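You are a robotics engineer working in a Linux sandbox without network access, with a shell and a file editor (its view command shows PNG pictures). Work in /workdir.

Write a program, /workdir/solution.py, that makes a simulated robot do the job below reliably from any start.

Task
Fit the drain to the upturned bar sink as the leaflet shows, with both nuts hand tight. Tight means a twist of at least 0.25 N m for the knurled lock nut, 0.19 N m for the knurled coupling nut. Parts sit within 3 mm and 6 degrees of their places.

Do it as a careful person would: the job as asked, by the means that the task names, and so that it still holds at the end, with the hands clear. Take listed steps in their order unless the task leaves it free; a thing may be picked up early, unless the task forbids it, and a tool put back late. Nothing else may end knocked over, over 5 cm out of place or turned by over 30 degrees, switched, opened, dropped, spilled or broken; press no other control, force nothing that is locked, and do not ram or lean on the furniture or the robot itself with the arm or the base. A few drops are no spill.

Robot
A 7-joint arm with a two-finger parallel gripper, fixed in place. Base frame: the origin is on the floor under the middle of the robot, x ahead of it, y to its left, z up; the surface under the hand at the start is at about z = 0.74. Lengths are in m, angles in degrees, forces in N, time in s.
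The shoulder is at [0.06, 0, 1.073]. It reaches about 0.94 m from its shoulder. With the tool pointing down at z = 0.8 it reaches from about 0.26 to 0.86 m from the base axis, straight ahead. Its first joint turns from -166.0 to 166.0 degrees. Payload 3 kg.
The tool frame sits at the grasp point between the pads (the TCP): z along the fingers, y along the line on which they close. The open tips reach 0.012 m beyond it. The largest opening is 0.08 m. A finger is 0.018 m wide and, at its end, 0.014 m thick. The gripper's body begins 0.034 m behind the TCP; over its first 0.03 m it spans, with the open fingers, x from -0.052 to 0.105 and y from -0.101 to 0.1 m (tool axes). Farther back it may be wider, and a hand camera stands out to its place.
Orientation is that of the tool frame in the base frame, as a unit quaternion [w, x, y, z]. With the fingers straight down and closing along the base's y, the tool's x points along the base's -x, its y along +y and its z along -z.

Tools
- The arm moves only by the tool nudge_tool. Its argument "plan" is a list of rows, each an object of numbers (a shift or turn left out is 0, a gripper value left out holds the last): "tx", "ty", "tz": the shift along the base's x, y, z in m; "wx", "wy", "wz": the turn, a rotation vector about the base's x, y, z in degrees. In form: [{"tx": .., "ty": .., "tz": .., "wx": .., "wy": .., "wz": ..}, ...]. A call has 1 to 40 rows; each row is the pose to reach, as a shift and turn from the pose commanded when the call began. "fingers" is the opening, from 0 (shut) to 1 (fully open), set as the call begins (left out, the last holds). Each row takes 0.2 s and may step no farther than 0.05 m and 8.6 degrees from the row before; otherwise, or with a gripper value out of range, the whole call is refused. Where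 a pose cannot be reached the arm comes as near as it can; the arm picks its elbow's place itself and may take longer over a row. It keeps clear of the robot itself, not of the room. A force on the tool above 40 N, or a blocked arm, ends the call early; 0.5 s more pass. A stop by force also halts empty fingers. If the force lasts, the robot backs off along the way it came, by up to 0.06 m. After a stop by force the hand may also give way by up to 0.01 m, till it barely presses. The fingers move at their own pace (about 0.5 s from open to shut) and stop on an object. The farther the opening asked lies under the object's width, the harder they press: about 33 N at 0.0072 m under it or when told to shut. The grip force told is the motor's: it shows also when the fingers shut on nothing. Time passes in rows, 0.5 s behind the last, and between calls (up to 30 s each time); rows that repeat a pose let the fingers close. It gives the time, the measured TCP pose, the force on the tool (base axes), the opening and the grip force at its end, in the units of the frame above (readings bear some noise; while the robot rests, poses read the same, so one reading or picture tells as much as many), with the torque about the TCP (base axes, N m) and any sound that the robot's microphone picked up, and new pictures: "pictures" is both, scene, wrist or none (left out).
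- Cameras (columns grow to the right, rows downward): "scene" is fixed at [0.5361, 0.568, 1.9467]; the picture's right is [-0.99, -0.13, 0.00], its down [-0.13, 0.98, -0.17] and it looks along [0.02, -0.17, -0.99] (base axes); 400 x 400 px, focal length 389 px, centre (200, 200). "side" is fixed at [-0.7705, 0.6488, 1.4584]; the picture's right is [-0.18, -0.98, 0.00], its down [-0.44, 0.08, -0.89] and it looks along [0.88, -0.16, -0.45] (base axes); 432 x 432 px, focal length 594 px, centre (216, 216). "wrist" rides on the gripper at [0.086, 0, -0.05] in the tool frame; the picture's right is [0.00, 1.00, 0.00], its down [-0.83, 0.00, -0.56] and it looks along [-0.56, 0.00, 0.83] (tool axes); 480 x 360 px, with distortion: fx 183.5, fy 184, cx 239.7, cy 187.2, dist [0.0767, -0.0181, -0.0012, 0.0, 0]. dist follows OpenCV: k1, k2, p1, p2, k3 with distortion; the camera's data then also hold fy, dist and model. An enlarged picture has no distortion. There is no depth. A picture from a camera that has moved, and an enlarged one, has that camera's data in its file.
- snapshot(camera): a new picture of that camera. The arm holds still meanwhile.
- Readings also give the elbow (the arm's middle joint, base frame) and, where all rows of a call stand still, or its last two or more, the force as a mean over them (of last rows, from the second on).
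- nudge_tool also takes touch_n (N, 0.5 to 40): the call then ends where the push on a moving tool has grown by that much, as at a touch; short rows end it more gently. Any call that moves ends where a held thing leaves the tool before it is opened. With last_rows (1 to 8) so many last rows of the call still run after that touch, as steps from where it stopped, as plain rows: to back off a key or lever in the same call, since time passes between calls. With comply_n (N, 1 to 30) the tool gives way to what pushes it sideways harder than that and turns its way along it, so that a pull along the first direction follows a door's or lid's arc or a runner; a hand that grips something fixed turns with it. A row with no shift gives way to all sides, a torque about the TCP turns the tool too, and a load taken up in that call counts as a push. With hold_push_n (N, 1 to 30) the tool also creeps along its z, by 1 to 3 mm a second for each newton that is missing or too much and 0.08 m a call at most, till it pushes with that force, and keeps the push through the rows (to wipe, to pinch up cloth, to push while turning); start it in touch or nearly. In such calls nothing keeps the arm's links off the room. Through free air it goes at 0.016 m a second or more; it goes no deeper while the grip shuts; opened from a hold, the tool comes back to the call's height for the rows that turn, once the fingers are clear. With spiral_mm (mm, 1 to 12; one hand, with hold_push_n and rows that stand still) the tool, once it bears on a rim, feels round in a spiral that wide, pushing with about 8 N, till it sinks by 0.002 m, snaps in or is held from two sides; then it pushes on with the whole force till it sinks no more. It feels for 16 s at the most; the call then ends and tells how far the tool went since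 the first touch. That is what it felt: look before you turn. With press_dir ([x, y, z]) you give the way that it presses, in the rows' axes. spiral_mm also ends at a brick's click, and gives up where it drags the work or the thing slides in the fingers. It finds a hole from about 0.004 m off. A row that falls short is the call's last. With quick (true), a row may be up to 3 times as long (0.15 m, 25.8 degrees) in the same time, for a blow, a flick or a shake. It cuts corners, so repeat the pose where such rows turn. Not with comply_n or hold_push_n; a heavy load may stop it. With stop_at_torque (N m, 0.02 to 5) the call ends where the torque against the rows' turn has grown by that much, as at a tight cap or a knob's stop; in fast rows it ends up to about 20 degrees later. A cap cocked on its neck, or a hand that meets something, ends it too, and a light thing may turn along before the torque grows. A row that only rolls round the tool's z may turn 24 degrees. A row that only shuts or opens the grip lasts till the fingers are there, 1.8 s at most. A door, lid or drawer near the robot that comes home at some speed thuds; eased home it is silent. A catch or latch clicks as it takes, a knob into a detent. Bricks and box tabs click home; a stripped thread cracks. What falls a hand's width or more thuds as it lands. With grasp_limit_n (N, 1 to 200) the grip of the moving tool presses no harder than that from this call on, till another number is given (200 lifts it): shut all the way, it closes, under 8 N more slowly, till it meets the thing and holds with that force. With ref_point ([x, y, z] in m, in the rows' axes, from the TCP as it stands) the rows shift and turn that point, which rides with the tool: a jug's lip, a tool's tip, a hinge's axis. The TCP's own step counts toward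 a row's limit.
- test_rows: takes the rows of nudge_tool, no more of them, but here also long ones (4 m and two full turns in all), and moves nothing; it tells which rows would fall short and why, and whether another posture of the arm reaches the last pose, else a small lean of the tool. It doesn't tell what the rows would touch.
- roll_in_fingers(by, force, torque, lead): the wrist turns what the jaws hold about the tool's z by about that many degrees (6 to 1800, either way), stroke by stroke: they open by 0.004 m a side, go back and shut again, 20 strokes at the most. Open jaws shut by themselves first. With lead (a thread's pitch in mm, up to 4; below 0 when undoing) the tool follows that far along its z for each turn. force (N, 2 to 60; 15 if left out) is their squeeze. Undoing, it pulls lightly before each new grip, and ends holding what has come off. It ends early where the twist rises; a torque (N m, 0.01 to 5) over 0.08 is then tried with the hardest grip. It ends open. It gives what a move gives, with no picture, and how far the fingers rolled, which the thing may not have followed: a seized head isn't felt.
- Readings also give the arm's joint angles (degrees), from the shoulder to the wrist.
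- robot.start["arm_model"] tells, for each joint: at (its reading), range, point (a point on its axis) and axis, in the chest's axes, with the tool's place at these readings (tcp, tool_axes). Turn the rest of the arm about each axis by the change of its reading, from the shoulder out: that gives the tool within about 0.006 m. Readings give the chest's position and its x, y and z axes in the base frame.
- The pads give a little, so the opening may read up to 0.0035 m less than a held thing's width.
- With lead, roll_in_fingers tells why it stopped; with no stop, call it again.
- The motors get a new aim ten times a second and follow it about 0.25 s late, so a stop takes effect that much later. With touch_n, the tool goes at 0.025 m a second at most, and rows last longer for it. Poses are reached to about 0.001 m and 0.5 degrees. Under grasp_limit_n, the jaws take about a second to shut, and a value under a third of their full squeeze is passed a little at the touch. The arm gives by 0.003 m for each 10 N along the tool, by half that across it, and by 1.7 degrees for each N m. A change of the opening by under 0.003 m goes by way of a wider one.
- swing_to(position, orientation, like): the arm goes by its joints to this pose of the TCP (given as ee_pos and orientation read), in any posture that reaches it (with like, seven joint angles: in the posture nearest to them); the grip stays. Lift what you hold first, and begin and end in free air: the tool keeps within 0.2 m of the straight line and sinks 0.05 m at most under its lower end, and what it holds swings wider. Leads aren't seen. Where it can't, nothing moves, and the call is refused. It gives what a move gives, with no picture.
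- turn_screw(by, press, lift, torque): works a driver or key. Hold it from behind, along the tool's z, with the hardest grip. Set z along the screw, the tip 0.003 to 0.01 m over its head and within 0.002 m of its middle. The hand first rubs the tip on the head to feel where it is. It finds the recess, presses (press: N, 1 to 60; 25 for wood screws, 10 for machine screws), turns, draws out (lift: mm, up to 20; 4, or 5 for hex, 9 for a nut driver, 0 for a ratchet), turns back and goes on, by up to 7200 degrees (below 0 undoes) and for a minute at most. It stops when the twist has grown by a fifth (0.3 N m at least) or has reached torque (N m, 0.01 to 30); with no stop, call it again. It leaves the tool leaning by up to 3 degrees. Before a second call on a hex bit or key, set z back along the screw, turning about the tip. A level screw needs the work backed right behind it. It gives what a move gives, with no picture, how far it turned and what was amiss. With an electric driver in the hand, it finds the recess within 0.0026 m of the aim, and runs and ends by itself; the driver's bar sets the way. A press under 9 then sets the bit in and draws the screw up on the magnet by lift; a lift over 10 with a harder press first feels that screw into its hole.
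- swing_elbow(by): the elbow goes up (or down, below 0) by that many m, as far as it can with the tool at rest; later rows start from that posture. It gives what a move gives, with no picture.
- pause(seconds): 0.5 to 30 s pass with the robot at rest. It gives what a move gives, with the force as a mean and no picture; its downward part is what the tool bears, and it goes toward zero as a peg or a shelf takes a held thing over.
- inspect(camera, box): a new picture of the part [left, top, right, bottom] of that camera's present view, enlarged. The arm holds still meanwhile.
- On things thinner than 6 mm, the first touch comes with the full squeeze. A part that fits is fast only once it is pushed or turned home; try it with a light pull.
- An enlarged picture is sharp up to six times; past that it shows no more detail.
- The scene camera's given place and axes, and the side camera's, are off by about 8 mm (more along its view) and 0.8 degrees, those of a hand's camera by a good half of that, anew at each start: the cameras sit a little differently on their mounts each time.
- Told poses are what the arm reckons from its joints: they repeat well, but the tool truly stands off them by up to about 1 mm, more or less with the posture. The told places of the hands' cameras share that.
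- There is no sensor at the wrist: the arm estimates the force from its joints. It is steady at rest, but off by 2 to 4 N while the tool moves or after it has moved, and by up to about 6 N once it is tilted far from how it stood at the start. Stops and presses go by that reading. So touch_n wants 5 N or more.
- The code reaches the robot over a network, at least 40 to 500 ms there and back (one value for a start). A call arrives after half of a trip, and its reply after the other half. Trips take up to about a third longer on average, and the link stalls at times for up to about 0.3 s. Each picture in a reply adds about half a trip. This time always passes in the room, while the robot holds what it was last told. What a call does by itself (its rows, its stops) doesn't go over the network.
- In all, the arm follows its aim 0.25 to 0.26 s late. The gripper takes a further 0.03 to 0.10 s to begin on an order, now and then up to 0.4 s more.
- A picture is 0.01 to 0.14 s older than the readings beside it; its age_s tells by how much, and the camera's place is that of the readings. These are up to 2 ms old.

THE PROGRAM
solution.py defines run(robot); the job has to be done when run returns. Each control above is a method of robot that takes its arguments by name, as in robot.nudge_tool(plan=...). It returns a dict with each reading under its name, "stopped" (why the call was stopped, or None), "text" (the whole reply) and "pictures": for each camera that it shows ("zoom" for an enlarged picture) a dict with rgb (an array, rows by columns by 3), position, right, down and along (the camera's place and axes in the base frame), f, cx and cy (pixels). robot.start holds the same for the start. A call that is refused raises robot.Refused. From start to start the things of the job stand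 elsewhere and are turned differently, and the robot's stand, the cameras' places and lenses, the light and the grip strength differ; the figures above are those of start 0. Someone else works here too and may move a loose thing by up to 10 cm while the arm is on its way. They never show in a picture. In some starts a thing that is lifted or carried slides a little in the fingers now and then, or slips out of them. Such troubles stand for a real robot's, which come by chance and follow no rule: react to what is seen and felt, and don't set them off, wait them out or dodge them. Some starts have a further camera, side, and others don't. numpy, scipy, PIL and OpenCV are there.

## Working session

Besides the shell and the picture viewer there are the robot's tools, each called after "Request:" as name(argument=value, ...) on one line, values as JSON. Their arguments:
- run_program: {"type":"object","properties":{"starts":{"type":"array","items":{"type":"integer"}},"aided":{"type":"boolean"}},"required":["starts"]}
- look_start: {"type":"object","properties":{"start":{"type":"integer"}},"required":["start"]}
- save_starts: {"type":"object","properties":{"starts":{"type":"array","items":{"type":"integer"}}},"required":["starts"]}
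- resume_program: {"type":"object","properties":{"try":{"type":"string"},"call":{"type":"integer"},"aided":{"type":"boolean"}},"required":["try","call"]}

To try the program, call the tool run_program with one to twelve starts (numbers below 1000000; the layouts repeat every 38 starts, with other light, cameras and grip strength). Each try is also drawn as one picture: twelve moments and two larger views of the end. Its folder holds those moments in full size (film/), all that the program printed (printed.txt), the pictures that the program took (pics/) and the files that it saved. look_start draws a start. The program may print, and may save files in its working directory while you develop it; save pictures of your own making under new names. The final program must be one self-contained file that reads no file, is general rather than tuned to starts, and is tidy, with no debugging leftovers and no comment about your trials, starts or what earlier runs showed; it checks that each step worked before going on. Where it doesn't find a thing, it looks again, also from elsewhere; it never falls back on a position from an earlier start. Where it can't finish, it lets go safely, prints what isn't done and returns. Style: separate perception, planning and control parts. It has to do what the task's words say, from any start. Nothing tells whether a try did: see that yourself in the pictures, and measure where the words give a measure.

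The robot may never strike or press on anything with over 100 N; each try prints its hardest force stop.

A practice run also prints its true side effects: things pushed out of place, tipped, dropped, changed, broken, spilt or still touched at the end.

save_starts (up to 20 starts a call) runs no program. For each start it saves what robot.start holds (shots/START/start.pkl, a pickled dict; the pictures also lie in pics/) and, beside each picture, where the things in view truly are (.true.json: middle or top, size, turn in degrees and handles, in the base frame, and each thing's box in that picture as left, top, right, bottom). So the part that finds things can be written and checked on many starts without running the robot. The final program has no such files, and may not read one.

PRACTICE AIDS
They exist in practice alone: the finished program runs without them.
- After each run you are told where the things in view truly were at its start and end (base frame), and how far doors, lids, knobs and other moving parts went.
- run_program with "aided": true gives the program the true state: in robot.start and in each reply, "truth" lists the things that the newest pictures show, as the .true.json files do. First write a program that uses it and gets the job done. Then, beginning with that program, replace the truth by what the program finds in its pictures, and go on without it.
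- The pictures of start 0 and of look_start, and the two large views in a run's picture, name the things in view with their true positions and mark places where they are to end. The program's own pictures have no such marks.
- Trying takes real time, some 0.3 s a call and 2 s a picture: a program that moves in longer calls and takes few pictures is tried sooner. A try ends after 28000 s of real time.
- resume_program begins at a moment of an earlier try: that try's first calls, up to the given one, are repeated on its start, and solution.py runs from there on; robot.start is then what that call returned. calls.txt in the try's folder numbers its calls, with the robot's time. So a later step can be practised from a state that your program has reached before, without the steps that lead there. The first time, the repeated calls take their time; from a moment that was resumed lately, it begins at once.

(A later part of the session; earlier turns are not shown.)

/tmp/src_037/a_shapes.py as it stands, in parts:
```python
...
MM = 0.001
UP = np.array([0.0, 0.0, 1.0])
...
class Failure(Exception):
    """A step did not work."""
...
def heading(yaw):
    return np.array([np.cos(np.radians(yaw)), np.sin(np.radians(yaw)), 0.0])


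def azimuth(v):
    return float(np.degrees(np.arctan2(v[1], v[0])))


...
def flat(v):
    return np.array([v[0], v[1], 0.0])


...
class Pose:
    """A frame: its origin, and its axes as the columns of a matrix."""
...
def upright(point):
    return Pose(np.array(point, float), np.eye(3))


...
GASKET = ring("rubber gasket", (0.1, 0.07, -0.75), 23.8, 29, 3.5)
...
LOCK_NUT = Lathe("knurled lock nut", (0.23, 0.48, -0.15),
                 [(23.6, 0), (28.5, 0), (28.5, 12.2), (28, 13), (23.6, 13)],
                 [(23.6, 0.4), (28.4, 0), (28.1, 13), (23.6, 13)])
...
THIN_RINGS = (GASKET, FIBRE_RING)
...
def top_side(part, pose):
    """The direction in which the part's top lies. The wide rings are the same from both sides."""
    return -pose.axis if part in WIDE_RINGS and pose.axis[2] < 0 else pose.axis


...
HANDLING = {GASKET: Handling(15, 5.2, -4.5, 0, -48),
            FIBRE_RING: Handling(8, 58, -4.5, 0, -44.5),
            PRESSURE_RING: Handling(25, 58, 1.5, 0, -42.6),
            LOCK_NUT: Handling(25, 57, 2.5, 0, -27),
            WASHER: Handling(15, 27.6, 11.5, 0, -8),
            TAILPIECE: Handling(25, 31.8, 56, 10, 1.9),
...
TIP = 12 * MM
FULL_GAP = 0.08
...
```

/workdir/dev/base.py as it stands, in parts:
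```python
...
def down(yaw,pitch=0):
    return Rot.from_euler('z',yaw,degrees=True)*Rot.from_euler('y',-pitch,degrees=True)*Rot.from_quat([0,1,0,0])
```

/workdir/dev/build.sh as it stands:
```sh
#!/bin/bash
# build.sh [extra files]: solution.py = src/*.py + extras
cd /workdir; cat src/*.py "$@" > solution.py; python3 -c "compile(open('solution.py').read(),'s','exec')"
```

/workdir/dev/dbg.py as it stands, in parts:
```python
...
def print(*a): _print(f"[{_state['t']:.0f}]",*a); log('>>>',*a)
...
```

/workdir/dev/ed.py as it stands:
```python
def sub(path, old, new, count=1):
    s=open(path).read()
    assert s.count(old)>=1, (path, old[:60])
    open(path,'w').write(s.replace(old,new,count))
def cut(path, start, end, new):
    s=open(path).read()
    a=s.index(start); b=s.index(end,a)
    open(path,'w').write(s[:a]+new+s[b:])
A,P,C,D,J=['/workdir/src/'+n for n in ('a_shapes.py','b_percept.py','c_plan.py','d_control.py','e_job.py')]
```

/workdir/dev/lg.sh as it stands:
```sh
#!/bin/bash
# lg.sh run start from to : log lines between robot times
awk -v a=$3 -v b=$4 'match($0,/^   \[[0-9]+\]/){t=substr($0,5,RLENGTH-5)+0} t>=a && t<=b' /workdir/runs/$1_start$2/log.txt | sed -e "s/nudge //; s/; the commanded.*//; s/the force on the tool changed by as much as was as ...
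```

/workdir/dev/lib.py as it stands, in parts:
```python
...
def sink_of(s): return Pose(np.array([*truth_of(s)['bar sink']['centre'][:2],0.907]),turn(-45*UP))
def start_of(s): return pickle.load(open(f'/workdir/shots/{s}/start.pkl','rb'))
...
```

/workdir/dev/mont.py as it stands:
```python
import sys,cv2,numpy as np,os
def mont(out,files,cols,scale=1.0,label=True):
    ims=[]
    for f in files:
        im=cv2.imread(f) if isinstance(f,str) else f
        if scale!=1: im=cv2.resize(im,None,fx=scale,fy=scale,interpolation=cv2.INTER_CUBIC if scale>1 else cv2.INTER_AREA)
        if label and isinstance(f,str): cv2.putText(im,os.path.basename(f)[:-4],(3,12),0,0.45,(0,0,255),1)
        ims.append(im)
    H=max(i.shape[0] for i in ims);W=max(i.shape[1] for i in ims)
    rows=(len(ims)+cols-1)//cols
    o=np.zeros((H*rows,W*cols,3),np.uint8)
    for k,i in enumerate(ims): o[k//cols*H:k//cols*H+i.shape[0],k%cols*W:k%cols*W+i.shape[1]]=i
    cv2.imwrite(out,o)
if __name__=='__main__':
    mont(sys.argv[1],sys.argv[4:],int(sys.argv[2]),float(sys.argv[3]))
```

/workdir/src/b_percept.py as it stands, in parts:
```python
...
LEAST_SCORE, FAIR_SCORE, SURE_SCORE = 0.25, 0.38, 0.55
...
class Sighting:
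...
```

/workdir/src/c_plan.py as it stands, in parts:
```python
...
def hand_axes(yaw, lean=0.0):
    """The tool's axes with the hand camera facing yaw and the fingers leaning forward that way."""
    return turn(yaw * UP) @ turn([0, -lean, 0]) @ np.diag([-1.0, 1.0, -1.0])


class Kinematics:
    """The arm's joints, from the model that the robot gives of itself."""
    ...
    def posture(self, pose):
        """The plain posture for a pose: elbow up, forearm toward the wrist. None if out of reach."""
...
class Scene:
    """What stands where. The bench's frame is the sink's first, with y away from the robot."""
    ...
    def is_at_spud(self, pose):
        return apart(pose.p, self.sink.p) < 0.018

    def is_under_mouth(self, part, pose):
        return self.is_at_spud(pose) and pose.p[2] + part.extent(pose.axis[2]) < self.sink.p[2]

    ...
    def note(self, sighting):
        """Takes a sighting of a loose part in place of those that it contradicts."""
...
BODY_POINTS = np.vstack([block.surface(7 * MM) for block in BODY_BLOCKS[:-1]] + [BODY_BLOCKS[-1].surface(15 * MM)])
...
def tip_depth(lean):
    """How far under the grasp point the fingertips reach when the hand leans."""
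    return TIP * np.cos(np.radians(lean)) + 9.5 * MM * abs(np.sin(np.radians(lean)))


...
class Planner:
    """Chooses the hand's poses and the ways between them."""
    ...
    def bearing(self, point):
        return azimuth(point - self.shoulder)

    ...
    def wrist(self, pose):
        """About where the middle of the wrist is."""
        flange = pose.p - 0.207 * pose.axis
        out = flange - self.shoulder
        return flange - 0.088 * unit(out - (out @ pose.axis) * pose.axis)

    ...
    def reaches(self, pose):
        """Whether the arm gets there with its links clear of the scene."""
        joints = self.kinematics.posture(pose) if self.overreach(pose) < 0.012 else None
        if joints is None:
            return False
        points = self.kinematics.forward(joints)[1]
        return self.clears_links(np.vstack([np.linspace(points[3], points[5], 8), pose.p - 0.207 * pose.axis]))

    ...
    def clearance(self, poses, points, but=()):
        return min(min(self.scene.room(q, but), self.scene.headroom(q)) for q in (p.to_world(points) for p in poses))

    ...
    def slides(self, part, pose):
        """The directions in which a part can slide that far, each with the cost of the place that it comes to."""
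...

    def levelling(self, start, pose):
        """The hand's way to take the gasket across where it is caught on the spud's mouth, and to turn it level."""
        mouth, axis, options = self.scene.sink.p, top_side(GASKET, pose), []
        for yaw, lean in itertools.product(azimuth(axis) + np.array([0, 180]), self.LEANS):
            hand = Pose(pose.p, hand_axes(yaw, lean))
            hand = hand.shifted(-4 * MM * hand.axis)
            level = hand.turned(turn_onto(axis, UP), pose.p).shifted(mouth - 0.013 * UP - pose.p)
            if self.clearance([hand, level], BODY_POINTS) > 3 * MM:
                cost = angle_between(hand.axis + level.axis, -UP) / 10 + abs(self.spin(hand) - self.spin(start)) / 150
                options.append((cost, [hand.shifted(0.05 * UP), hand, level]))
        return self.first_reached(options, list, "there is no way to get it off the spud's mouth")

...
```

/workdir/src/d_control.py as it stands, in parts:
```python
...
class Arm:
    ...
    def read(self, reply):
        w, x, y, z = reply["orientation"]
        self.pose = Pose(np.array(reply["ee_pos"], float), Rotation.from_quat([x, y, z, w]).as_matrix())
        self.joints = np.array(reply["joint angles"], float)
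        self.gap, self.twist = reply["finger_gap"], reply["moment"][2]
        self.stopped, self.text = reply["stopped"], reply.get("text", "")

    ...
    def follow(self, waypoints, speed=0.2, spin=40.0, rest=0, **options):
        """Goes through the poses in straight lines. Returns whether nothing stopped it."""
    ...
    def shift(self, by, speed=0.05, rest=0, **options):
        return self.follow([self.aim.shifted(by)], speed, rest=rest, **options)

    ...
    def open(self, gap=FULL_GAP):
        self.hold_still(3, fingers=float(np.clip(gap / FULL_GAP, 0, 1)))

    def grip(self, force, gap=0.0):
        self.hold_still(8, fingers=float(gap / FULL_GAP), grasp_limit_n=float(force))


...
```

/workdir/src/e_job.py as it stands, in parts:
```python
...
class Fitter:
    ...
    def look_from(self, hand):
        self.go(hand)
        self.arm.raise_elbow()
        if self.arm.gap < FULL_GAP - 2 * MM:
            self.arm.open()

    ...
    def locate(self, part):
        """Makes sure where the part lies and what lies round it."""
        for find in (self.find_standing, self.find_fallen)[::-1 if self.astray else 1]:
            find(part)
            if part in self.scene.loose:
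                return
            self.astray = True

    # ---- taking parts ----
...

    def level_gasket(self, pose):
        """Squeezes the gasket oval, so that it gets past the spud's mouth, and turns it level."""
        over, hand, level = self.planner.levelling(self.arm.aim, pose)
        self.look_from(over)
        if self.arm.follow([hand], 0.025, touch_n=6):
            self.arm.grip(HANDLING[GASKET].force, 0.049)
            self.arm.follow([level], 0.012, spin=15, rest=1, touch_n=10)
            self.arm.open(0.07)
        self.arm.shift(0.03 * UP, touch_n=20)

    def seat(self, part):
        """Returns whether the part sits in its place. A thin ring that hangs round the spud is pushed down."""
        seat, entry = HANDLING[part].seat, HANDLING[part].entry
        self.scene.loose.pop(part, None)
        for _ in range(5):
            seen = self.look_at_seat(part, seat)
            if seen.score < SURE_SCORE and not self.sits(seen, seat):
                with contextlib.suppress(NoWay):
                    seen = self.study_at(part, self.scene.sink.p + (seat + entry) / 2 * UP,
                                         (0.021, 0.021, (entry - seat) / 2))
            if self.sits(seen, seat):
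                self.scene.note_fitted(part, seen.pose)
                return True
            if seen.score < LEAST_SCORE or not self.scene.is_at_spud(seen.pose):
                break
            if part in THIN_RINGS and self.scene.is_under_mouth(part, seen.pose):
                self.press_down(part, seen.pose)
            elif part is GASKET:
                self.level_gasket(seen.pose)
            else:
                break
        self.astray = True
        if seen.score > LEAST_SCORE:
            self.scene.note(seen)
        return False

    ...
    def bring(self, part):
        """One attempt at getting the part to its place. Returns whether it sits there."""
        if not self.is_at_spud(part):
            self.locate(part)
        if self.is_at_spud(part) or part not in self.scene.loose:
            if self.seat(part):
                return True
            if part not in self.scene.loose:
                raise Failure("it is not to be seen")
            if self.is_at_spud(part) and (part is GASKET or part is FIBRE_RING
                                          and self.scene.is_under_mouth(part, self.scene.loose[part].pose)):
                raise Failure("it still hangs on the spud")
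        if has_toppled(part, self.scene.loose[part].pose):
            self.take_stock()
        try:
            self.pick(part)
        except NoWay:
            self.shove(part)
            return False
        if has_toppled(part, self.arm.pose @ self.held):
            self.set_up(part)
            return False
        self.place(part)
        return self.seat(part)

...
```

```bash
cd /workdir; bash dev/lg.sh 047 86 140 200 | tail -22; echo; bash dev/lg.sh 048 86 170 400 | grep -v check_sink | tail -60
```

```text
  #4 check_sink 0.1s scale 3.6: bar sink fit 0.60 col 1.00 p[356.3 385.7 908.9] tilt 0.0 err[-0.7  0.7  1.9] ttilt 0
  #5 look_at_seat 0.1s scale 5.5: rubber gasket fit 0.15 col 0.35 p[357.1 386.6 862.9] tilt 5.4 err[  2.1   4.6 -33.1] ttilt 34
  #6 look_at_seat 0.1s scale 3.9: rubber gasket fit 0.37 col 0.54 p[356.  383.6 894. ] tilt 22.5 err[ 1.   1.6 -2. ] ttilt 34
   [142] n5  p[ 351.3  379.3 1021. ] F[-1.8  2.8 -1.6] Mz-0.36 g79.6/0.0
   [147] n17  p[ 362.7  380.8 1020.7] F[-2.   0.7 -1.7] Mz-0.22 g79.6/0.0
   [148] swing n0 {by: 0.2} p[ 362.7  380.9 1020.8] F[-2.2  1.  -0.4] Mz-0.2 g79.6/0.1 j3 -23 out of reach, approached as far as the arm can: row 1
  #[7, 8] STUDY 5.2s at [356.3 385.7 884.9] scale 2.5 rubber gasket fit 0.46 col 1.00 p[354.3 382.8 897.3] tilt 36.0 err[-0.7  0.8  1.3] ttilt 34
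   [157] n18  p[353.1 381.7 950.7] F[-2.2  1.1 -1.7] Mz-0.22 g79.6/0.0
   [158] swing n0 {by: 0.2} p[353.2 381.7 950.7] F[-2.5  0.6 -1.7] Mz-0.2 g79.6/0.0 j3 -27 out of reach, approached as far as the arm can: row 1
   [160] n10 {touch_n: 6} p[353.9 382.1 901.4] F[-2.4  3.4 -0.3] Mz-0.14 g79.6/0.0
   [163] n8 {fingers: 0.613, N: 15.0} p[353.9 382.  901.5] F[-2.   4.2 -0.5] Mz-0.11 g57.2/14.1
   [166] n13 {touch_n: 10} p[357.3 386.9 900.4] F[-0.8  0.9 -0.2] Mz0.05 g57.2/14.3
   [168] n3 {fingers: 0.875} p[357.3 387.  900.5] F[-1.4  0.7  0.2] Mz0.04 g70.2/0.0
   [170] n4 {touch_n: 20} p[357.1 386.9 929.8] F[-0.1  0.9 -0.6] Mz-0.2 g70.2/0.1
   [173] n14  p[356.6 386.1 944.1] F[-1.8  3.7 -1.5] Mz-0.21 g70.2/0.0
   [174] swing n0 {by: 0.2} p[356.6 386.  944.1] F[-1.7  4.  -0.7] Mz-0.25 g70.2/0.0 j3 -31 out of reach, approached as far as the arm can: row 1
   [175] n3 {fingers: 1.0} p[356.6 386.  944.1] F[-1.8  3.5 -0.9] Mz-0.22 g80.1/0.1
  #9 check_sink 0.1s scale 3.0: bar sink fit 0.61 col 1.00 p[356.6 385.6 908.6] tilt 0.0 err[-0.4  0.6  1.6] ttilt 0
  #10 look_at_seat 0.1s scale 5.5: rubber gasket fit 0.56 col 1.00 p[357.1 385.6 861.6] tilt 0.3 err[-0.9  0.6  0.6] ttilt 0
  #11 look_at_seat 0.1s scale 3.2: rubber gasket fit 0.54 col 0.93 p[356.4 385.5 861. ] tilt 1.5 err[-1.6  0.5 -0. ] ttilt 0
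>>> done
real time 55.30017161369324

   [170] n8  p[ 380.4  419.8 1003.5] F[-1.   1.9 -0.4] Mz-0.18 g79.8/0.0
   [173] n9  p[337.4 364.3 983.7] F[-2.5  4.4 -1.2] Mz-0.44 g79.8/0.0
   [177] n17  p[355.8 388.9 953.3] F[-1.   0.6  0.1] Mz-0.16 g79.8/0.0
   [179] n7  p[315.6 432.2 983.9] F[-0.3 -0.4 -1.8] Mz-0.36 g79.8/0.1
   [184] n22  p[354.4 390.7 955.3] F[-3.1  3.  -1.6] Mz-0.21 g79.8/0.1
   [186] n4  p[356.1 388.4 953.5] F[-1.8  3.6 -0.6] Mz-0.31 g79.8/0.0
   [189] n15  p[356.1 387.9 953.3] F[-1.7  3.4 -1.2] Mz-0.19 g79.8/0.1
  measure_sink 33.5s mount [-2.5  1.6 -3.1] [0.2 0.2 0. ] sink [356.6 385.9 907.3]
   [192] n3  p[356.9 386.  942.3] F[-1.   3.1 -1. ] Mz-0.29 g79.8/0.1
  #7 look_at_seat 0.1s scale 5.5: rubber gasket fit 0.33 col 1.00 p[357.8 387.9 866.3] tilt 1.9 err[  9.8   8.9 -28.7] ttilt 57
  #8 look_at_seat 0.1s scale 3.4: rubber gasket fit 0.38 col 1.00 p[359.3 387.3 873.8] tilt 26.1 err[ 11.3   8.3 -21.2] ttilt 57
   [194] n5  p[ 352.   379.6 1019.9] F[-0.9  0.4 -0.6] Mz-0.17 g79.8/0.0
   [198] n17  p[ 363.1  380.9 1019.8] F[-3.2  0.9 -1.4] Mz-0.16 g79.8/0.1
  #[9, 10] STUDY 5.2s at [356.3 385.6 883.9] scale 2.5 rubber gasket fit 0.50 col 1.00 p[347.4 379.7 895.6] tilt 57.3 err[-0.6  0.7  0.6] ttilt 57
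   [207] n16  p[346.  378.9 949. ] F[-1.   2.3 -0.2] Mz-0.36 g79.8/0.1
   [210] n11 {touch_n: 6} p[346.2 378.9 899. ] F[-2.1  2.   0.4] Mz-0.36 g79.8/0.0
   [213] n8 {fingers: 0.613, N: 15.0} p[346.3 378.9 899. ] F[-1.9  2.5 -1.1] Mz-0.35 g56.9/14.2
   [218] n21 {touch_n: 10} p[358.  386.7 898.6] F[-3.1  0.6 -0.9] Mz-0.05 g56.9/14.3
   [219] n3 {fingers: 0.875} p[357.9 386.7 898.7] F[-3.5  0.9 -1. ] Mz-0.04 g69.9/0.1
   [221] n4 {touch_n: 20} p[357.9 387.  928.6] F[-1.1  2.6 -1.3] Mz-0.11 g69.9/0.1
   [224] n12  p[356.7 385.9 943. ] F[-2.7  2.1 -1.8] Mz-0.3 g69.9/0.0
   [225] n3 {fingers: 1.0} p[356.7 385.9 943. ] F[-2.3  2.3 -1.9] Mz-0.32 g80.1/0.1
  #12 look_at_seat 0.1s scale 5.6: rubber gasket fit 0.15 col 0.35 p[357.5 384.5 865.7] tilt 1.7 err[ 0.5 -1.5 -9.3] ttilt 16
  #13 look_at_seat 0.2s scale 3.4: rubber gasket fit 0.57 col 0.70 p[355.3 386.1 874. ] tilt 14.9 err[-1.7  0.1 -1. ] ttilt 16
   [231] n22  p[ 352.4  379.6 1019.6] F[-3.2  4.1 -1.2] Mz-0.26 g80.1/0.0
   [235] n17  p[ 363.4  381.1 1019.5] F[-1.6  2.9  0. ] Mz0.03 g80.1/0.0
  #[14, 15] STUDY 5.1s at [356.7 385.9 883.7] scale 2.4 rubber gasket fit 0.45 col 1.00 p[356.3 386.3 875.1] tilt 18.0 err[-0.7  0.3  0.1] ttilt 16
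   [242] n6  p[362.5 399.6 928. ] F[-3.   4.   0.2] Mz-0.02 g80.1/0.2
   [243] n3 {fingers: 0.875} p[362.5 399.6 928. ] F[-3.1  4.4 -0.5] Mz0.02 g69.9/0.0
   [244] n3  p[362.6 399.7 927.8] F[-1.6  1.9 -1.4] Mz-0.13 g69.9/0.1
   [250] n24 {touch_n: 10} p[360.6 395.9 877.5] F[-1.   3.   0.4] Mz-0.07 g69.9/0.1
   [251] n5  p[357.2 385.6 942.4] F[-2.1  0.8 -1.3] Mz-0.23 g69.9/0.1
   [253] n3 {fingers: 1.0} p[357.2 385.7 942.5] F[-2.   1.2 -0.9] Mz-0.27 g80.1/0.0
  #17 look_at_seat 0.1s scale 5.4: rubber gasket fit 0.62 col 0.98 p[355.2 384.8 860. ] tilt 1.6 err[-1.8  0.8 -1. ] ttilt 0
  #18 look_at_seat 0.1s scale 3.2: rubber gasket fit 0.56 col 0.92 p[355.2 384.8 860.1] tilt 2.0 err[-1.8  0.8 -0.9] ttilt 0
>>> done
real time 85.93804907798767
```

```bash
cd /workdir; cat > /tmp/e.py <<'EOF'
exec(open('/workdir/dev/ed.py').read())
sub(C,'''    def levelling(self, start, pose):
        """The hand's way to take the gasket across where it is caught on the spud's mouth, and to turn it level."""
        mouth, axis, options = self.scene.sink.p, top_side(GASKET, pose), []''','''    def levelling(self, start, part, pose):
        """The hand's way to take a ring across where it is caught on the spud's mouth, and to turn it level."""
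        mouth, axis, options = self.scene.sink.p, top_side(part, pose), []''')
cut(J,'    def level_gasket(','    def seat(self','''    def level(self, part, pose):
        """Frees a thin ring from the spud's mouth. The fingers stop short of squashing it."""
        over, hand, level = self.planner.levelling(self.arm.aim, part, pose)
        self.look_from(over)
        if self.arm.follow([hand], 0.025, touch_n=6):
            self.arm.grip(HANDLING[part].force, 0.049)
            self.arm.follow([level], 0.012, spin=15, rest=1, touch_n=10)
            self.arm.open(0.07)
        self.arm.shift(0.03 * UP, touch_n=20)

''')
cut(J,'''            if seen.score < LEAST_SCORE or not self.scene.is_at_spud(seen.pose):''','''        self.astray = True
        if seen.score > LEAST''','''            if seen.score < LEAST_SCORE or part not in THIN_RINGS or not self.scene.is_at_spud(seen.pose):
                break
            (self.press_down if self.scene.is_under_mouth(part, seen.pose) else self.level)(part, seen.pose)
''')
sub(J,"A thin ring that hangs round the spud is pushed down.","A thin ring that hangs on the spud is helped down.")
cut(J,'''            if self.is_at_spud(part) and (part is GASKET''','''                raise Failure("it still hangs''','''            if part in THIN_RINGS and self.is_at_spud(part):
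''')
sub(C,'''    def is_under_mouth(self, part, pose):
        return self.is_at_spud(pose) and pose.p[2]''','''    def is_under_mouth(self, part, pose):
        return pose.p[2]''')
EOF
python3 /tmp/e.py; cat dev/t20.py; grep -n ">>>" runs/038_start81/log.txt | head; ls runs/038_start81/film | head -20
```

```text
from lib import *
import time
np.set_printoptions(precision=1,suppress=True)
s=5
st=start_of(s); K=Kinematics(st); sc=Scene(sink_of(s)); P=Planner(K,sc)
print(sc.sink.p, K.low,K.high)
part=LOCK_NUT; pose=upright([0.441,0.831,0.7465]); sc.note(Sighting(part,pose,1))
print([(round(c,1),round(azimuth(w))) for c,w in P.slides(part,pose)], P.bearing(pose.p))
way=-heading(P.bearing(pose.p))
tip=flat(pose.p)+8*MM*way+0.741*UP
res=[]
for spin in range(-105,196,5):
  for lean in range(-70,61,5):
    for side in (-1,1):
      R=hand_axes(P.bearing(pose.p)+spin,lean)
      finger=flat(R@[0,side*(FULL_GAP/2+7*MM),TIP])-tip_depth(lean)*UP
      h=Pose(tip-finger,R)
      res.append((np.linalg.norm(P.wrist(h)-P.shoulder)*1000,spin,lean,side,P.clearance([h],BODY_POINTS)*1000,h))
res.sort(key=lambda r:r[0])
for r in [r for r in res if r[4]>2][:20]: print(np.array(r[:5]),K.posture(r[5]))
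94:>>> The rubber gasket is in its place.
129:>>> The fibre friction ring is in its place.
164:>>> The pressure ring is in its place.
174:>>> The knurled lock nut: it is not where it seemed to be.
189:>>> The knurled lock nut: there is no way to take it or to shove it to a better place.
196:>>> The knurled lock nut: there is no way to take it or to shove it to a better place.
204:>>> The knurled lock nut: there is no way to take it or to shove it to a better place.
212:>>> The knurled lock nut: there is no way to take it or to shove it to a better place.
219:>>> The knurled lock nut: there is no way to take it or to shove it to a better place.
227:>>> The knurled lock nut: there is no way to take it or to shove it to a better place.
00_0s.png
01_26s.png
02_44s.png
03_75s.png
04_94s.png
05_125s.png
06_155s.png
07_199s.png
08_236s.png
09_296s.png
10_349s.png
11_412s.png
```

View /workdir/runs/038_start81/film.png

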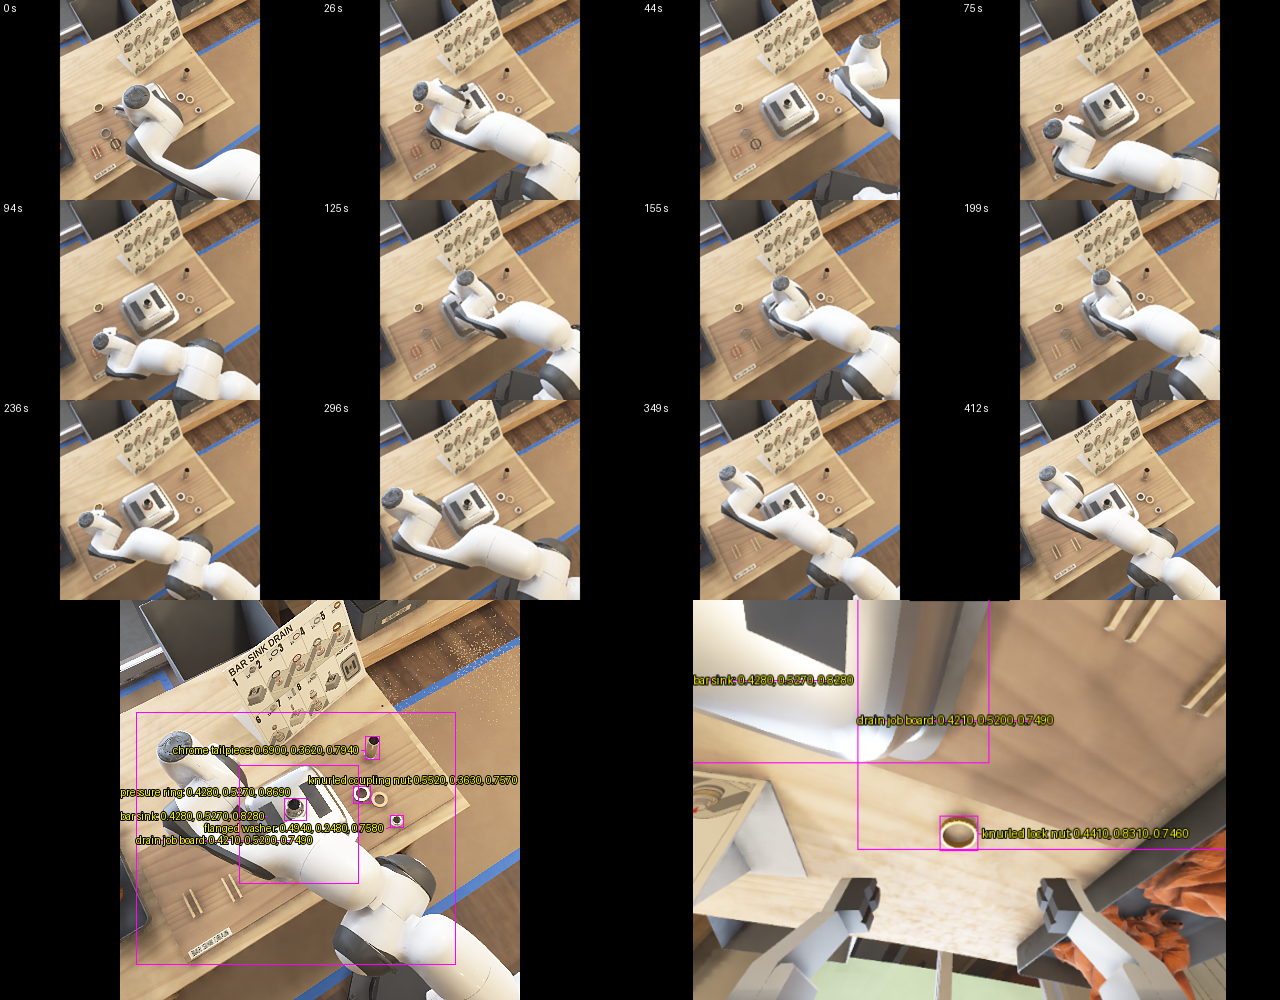

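```bash
cd /workdir/dev; cat > t20.py <<'EOF'
from lib import *
import time
np.set_printoptions(precision=1,suppress=True)
s=5
st=start_of(s); K=Kinematics(st); sc=Scene(sink_of(s)); P=Planner(K,sc)
part=LOCK_NUT; pose=upright([0.441,0.831,0.7465]); sc.note(Sighting(part,pose,1))
print([(round(c,1),round(azimuth(w))) for c,w in P.slides(part,pose)], P.bearing(pose.p))
for z,first in ((0.741,8),(0.7465,8),(0.7465,13)):
  way=heading(-75)
  tip=flat(pose.p)+first*MM*way+z*UP
  res=[]
  for spin in range(-105,226,5):
    for lean in range(-70,61,4):
      for side in (-1,1):
        R=hand_axes(P.bearing(pose.p)+spin,lean)
        finger=flat(R@[0,side*(FULL_GAP/2+7*MM),TIP])-tip_depth(lean)*UP
        h=Pose(tip-finger,R); d=np.linalg.norm(P.wrist(h)-P.shoulder)*1000
        if d<724: res.append((d,spin,lean,side,P.clearance([h],BODY_POINTS)*1000,h))
  res.sort(key=lambda r:r[0]); print(z,first)
  for r in [r for r in res if r[4]>3][:12]: print(np.array(r[:5]),K.posture(r[5]),P.reaches(r[5]))
EOF
python3 t20.py
```

```text
[(29.5, -45), (32.6, -15), (35.4, 15), (37.1, 45), (37.3, 75), (36.1, 105), (33.7, 135), (30.6, 165), (27.1, -75), (34.1, 0)] 65.38331967138339
0.741 8
[714.2 155.  -46.   -1.    4.8] [  66.7   86.6  -11.7   37.7  -33.1   17.4 -121.6] False
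[717.1 155.  -42.   -1.    7.9] [  66.3   87.9   -9.9   34.1  -24.7   22.2 -131.1] False
[720.2 210.  -38.    1.   15.6] None False
[720.3 150.  -38.   -1.    3.8] None False
[720.7 215.  -38.    1.   12.2] None False
[720.8 205.  -38.    1.   16.6] None False
[721.  155.  -38.   -1.    9.7] None False
[721.  195.  -42.    1.    5.9] None False
[722.1 190.  -46.    1.    6.4] None False
[722.2 220.  -38.    1.    5.1] None False
[722.3 200.  -38.    1.   16.6] None False
0.7465 8
[712.6 155.  -46.   -1.    5.4] [  67.    84.9  -12.1   39.9  -33.3   16.8 -121.2] False
[715.5 155.  -42.   -1.    8.7] [  66.6   85.9  -10.1   37.   -25.    21.3 -130.5] False
[718.8 210.  -38.    1.   22.1] None False
[718.8 150.  -38.   -1.    4.4] None False
[719.2 215.  -38.    1.   20.2] None False
[719.3 205.  -38.    1.   22.1] None False
[719.4 195.  -42.    1.   13.6] None False
[719.5 155.  -38.   -1.   10.4] None False
[720.4 190.  -46.    1.   11.2] None False
[720.8 220.  -38.    1.   10.6] None False
[720.8 200.  -38.    1.   22.1] None False
[722.5 190.  -42.    1.   20.4] None False
0.7465 13
[711.9 155.  -42.   -1.    3.8] [  67.8   83.4  -12.7   42.1  -22.8   18.6 -130.4] False
[715.1 210.  -38.    1.   18.8] None False
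[715.6 215.  -38.    1.   10.6] None False
[715.6 205.  -38.    1.   20.7] [  49.4   92.9   47.    35.7  -37.5   27.7 -205. ] False
[715.6 195.  -42.    1.    8.6] [  61.5   86.8   15.    38.5    1.8   15.3 -205. ] False
[715.8 155.  -38.   -1.    5.7] [  66.1   85.    -8.3   37.2  -20.1   24.8 -136.7] False
[716.6 190.  -46.    1.    6.9] [  64.9   88.5    8.7   37.     7.4    9.6 -200.7] False
[717.  200.  -38.    1.   21.5] [  56.8   88.6   26.3   35.6  -13.3   23.5 -205. ] False
[717.2 220.  -38.    1.   10.2] None False
[718.7 190.  -42.    1.   16.4] [  66.3   89.8    4.8   32.1    8.6   16.9 -198.2] False
[719.3 195.  -38.    1.   23.2] None False
[719.9 185.  -50.    1.    8.2] None False
```

```bash
cd /workdir; bash dev/build.sh dev/dbg.py; cp -r src /tmp/src_049
```

```text
(no output)
```

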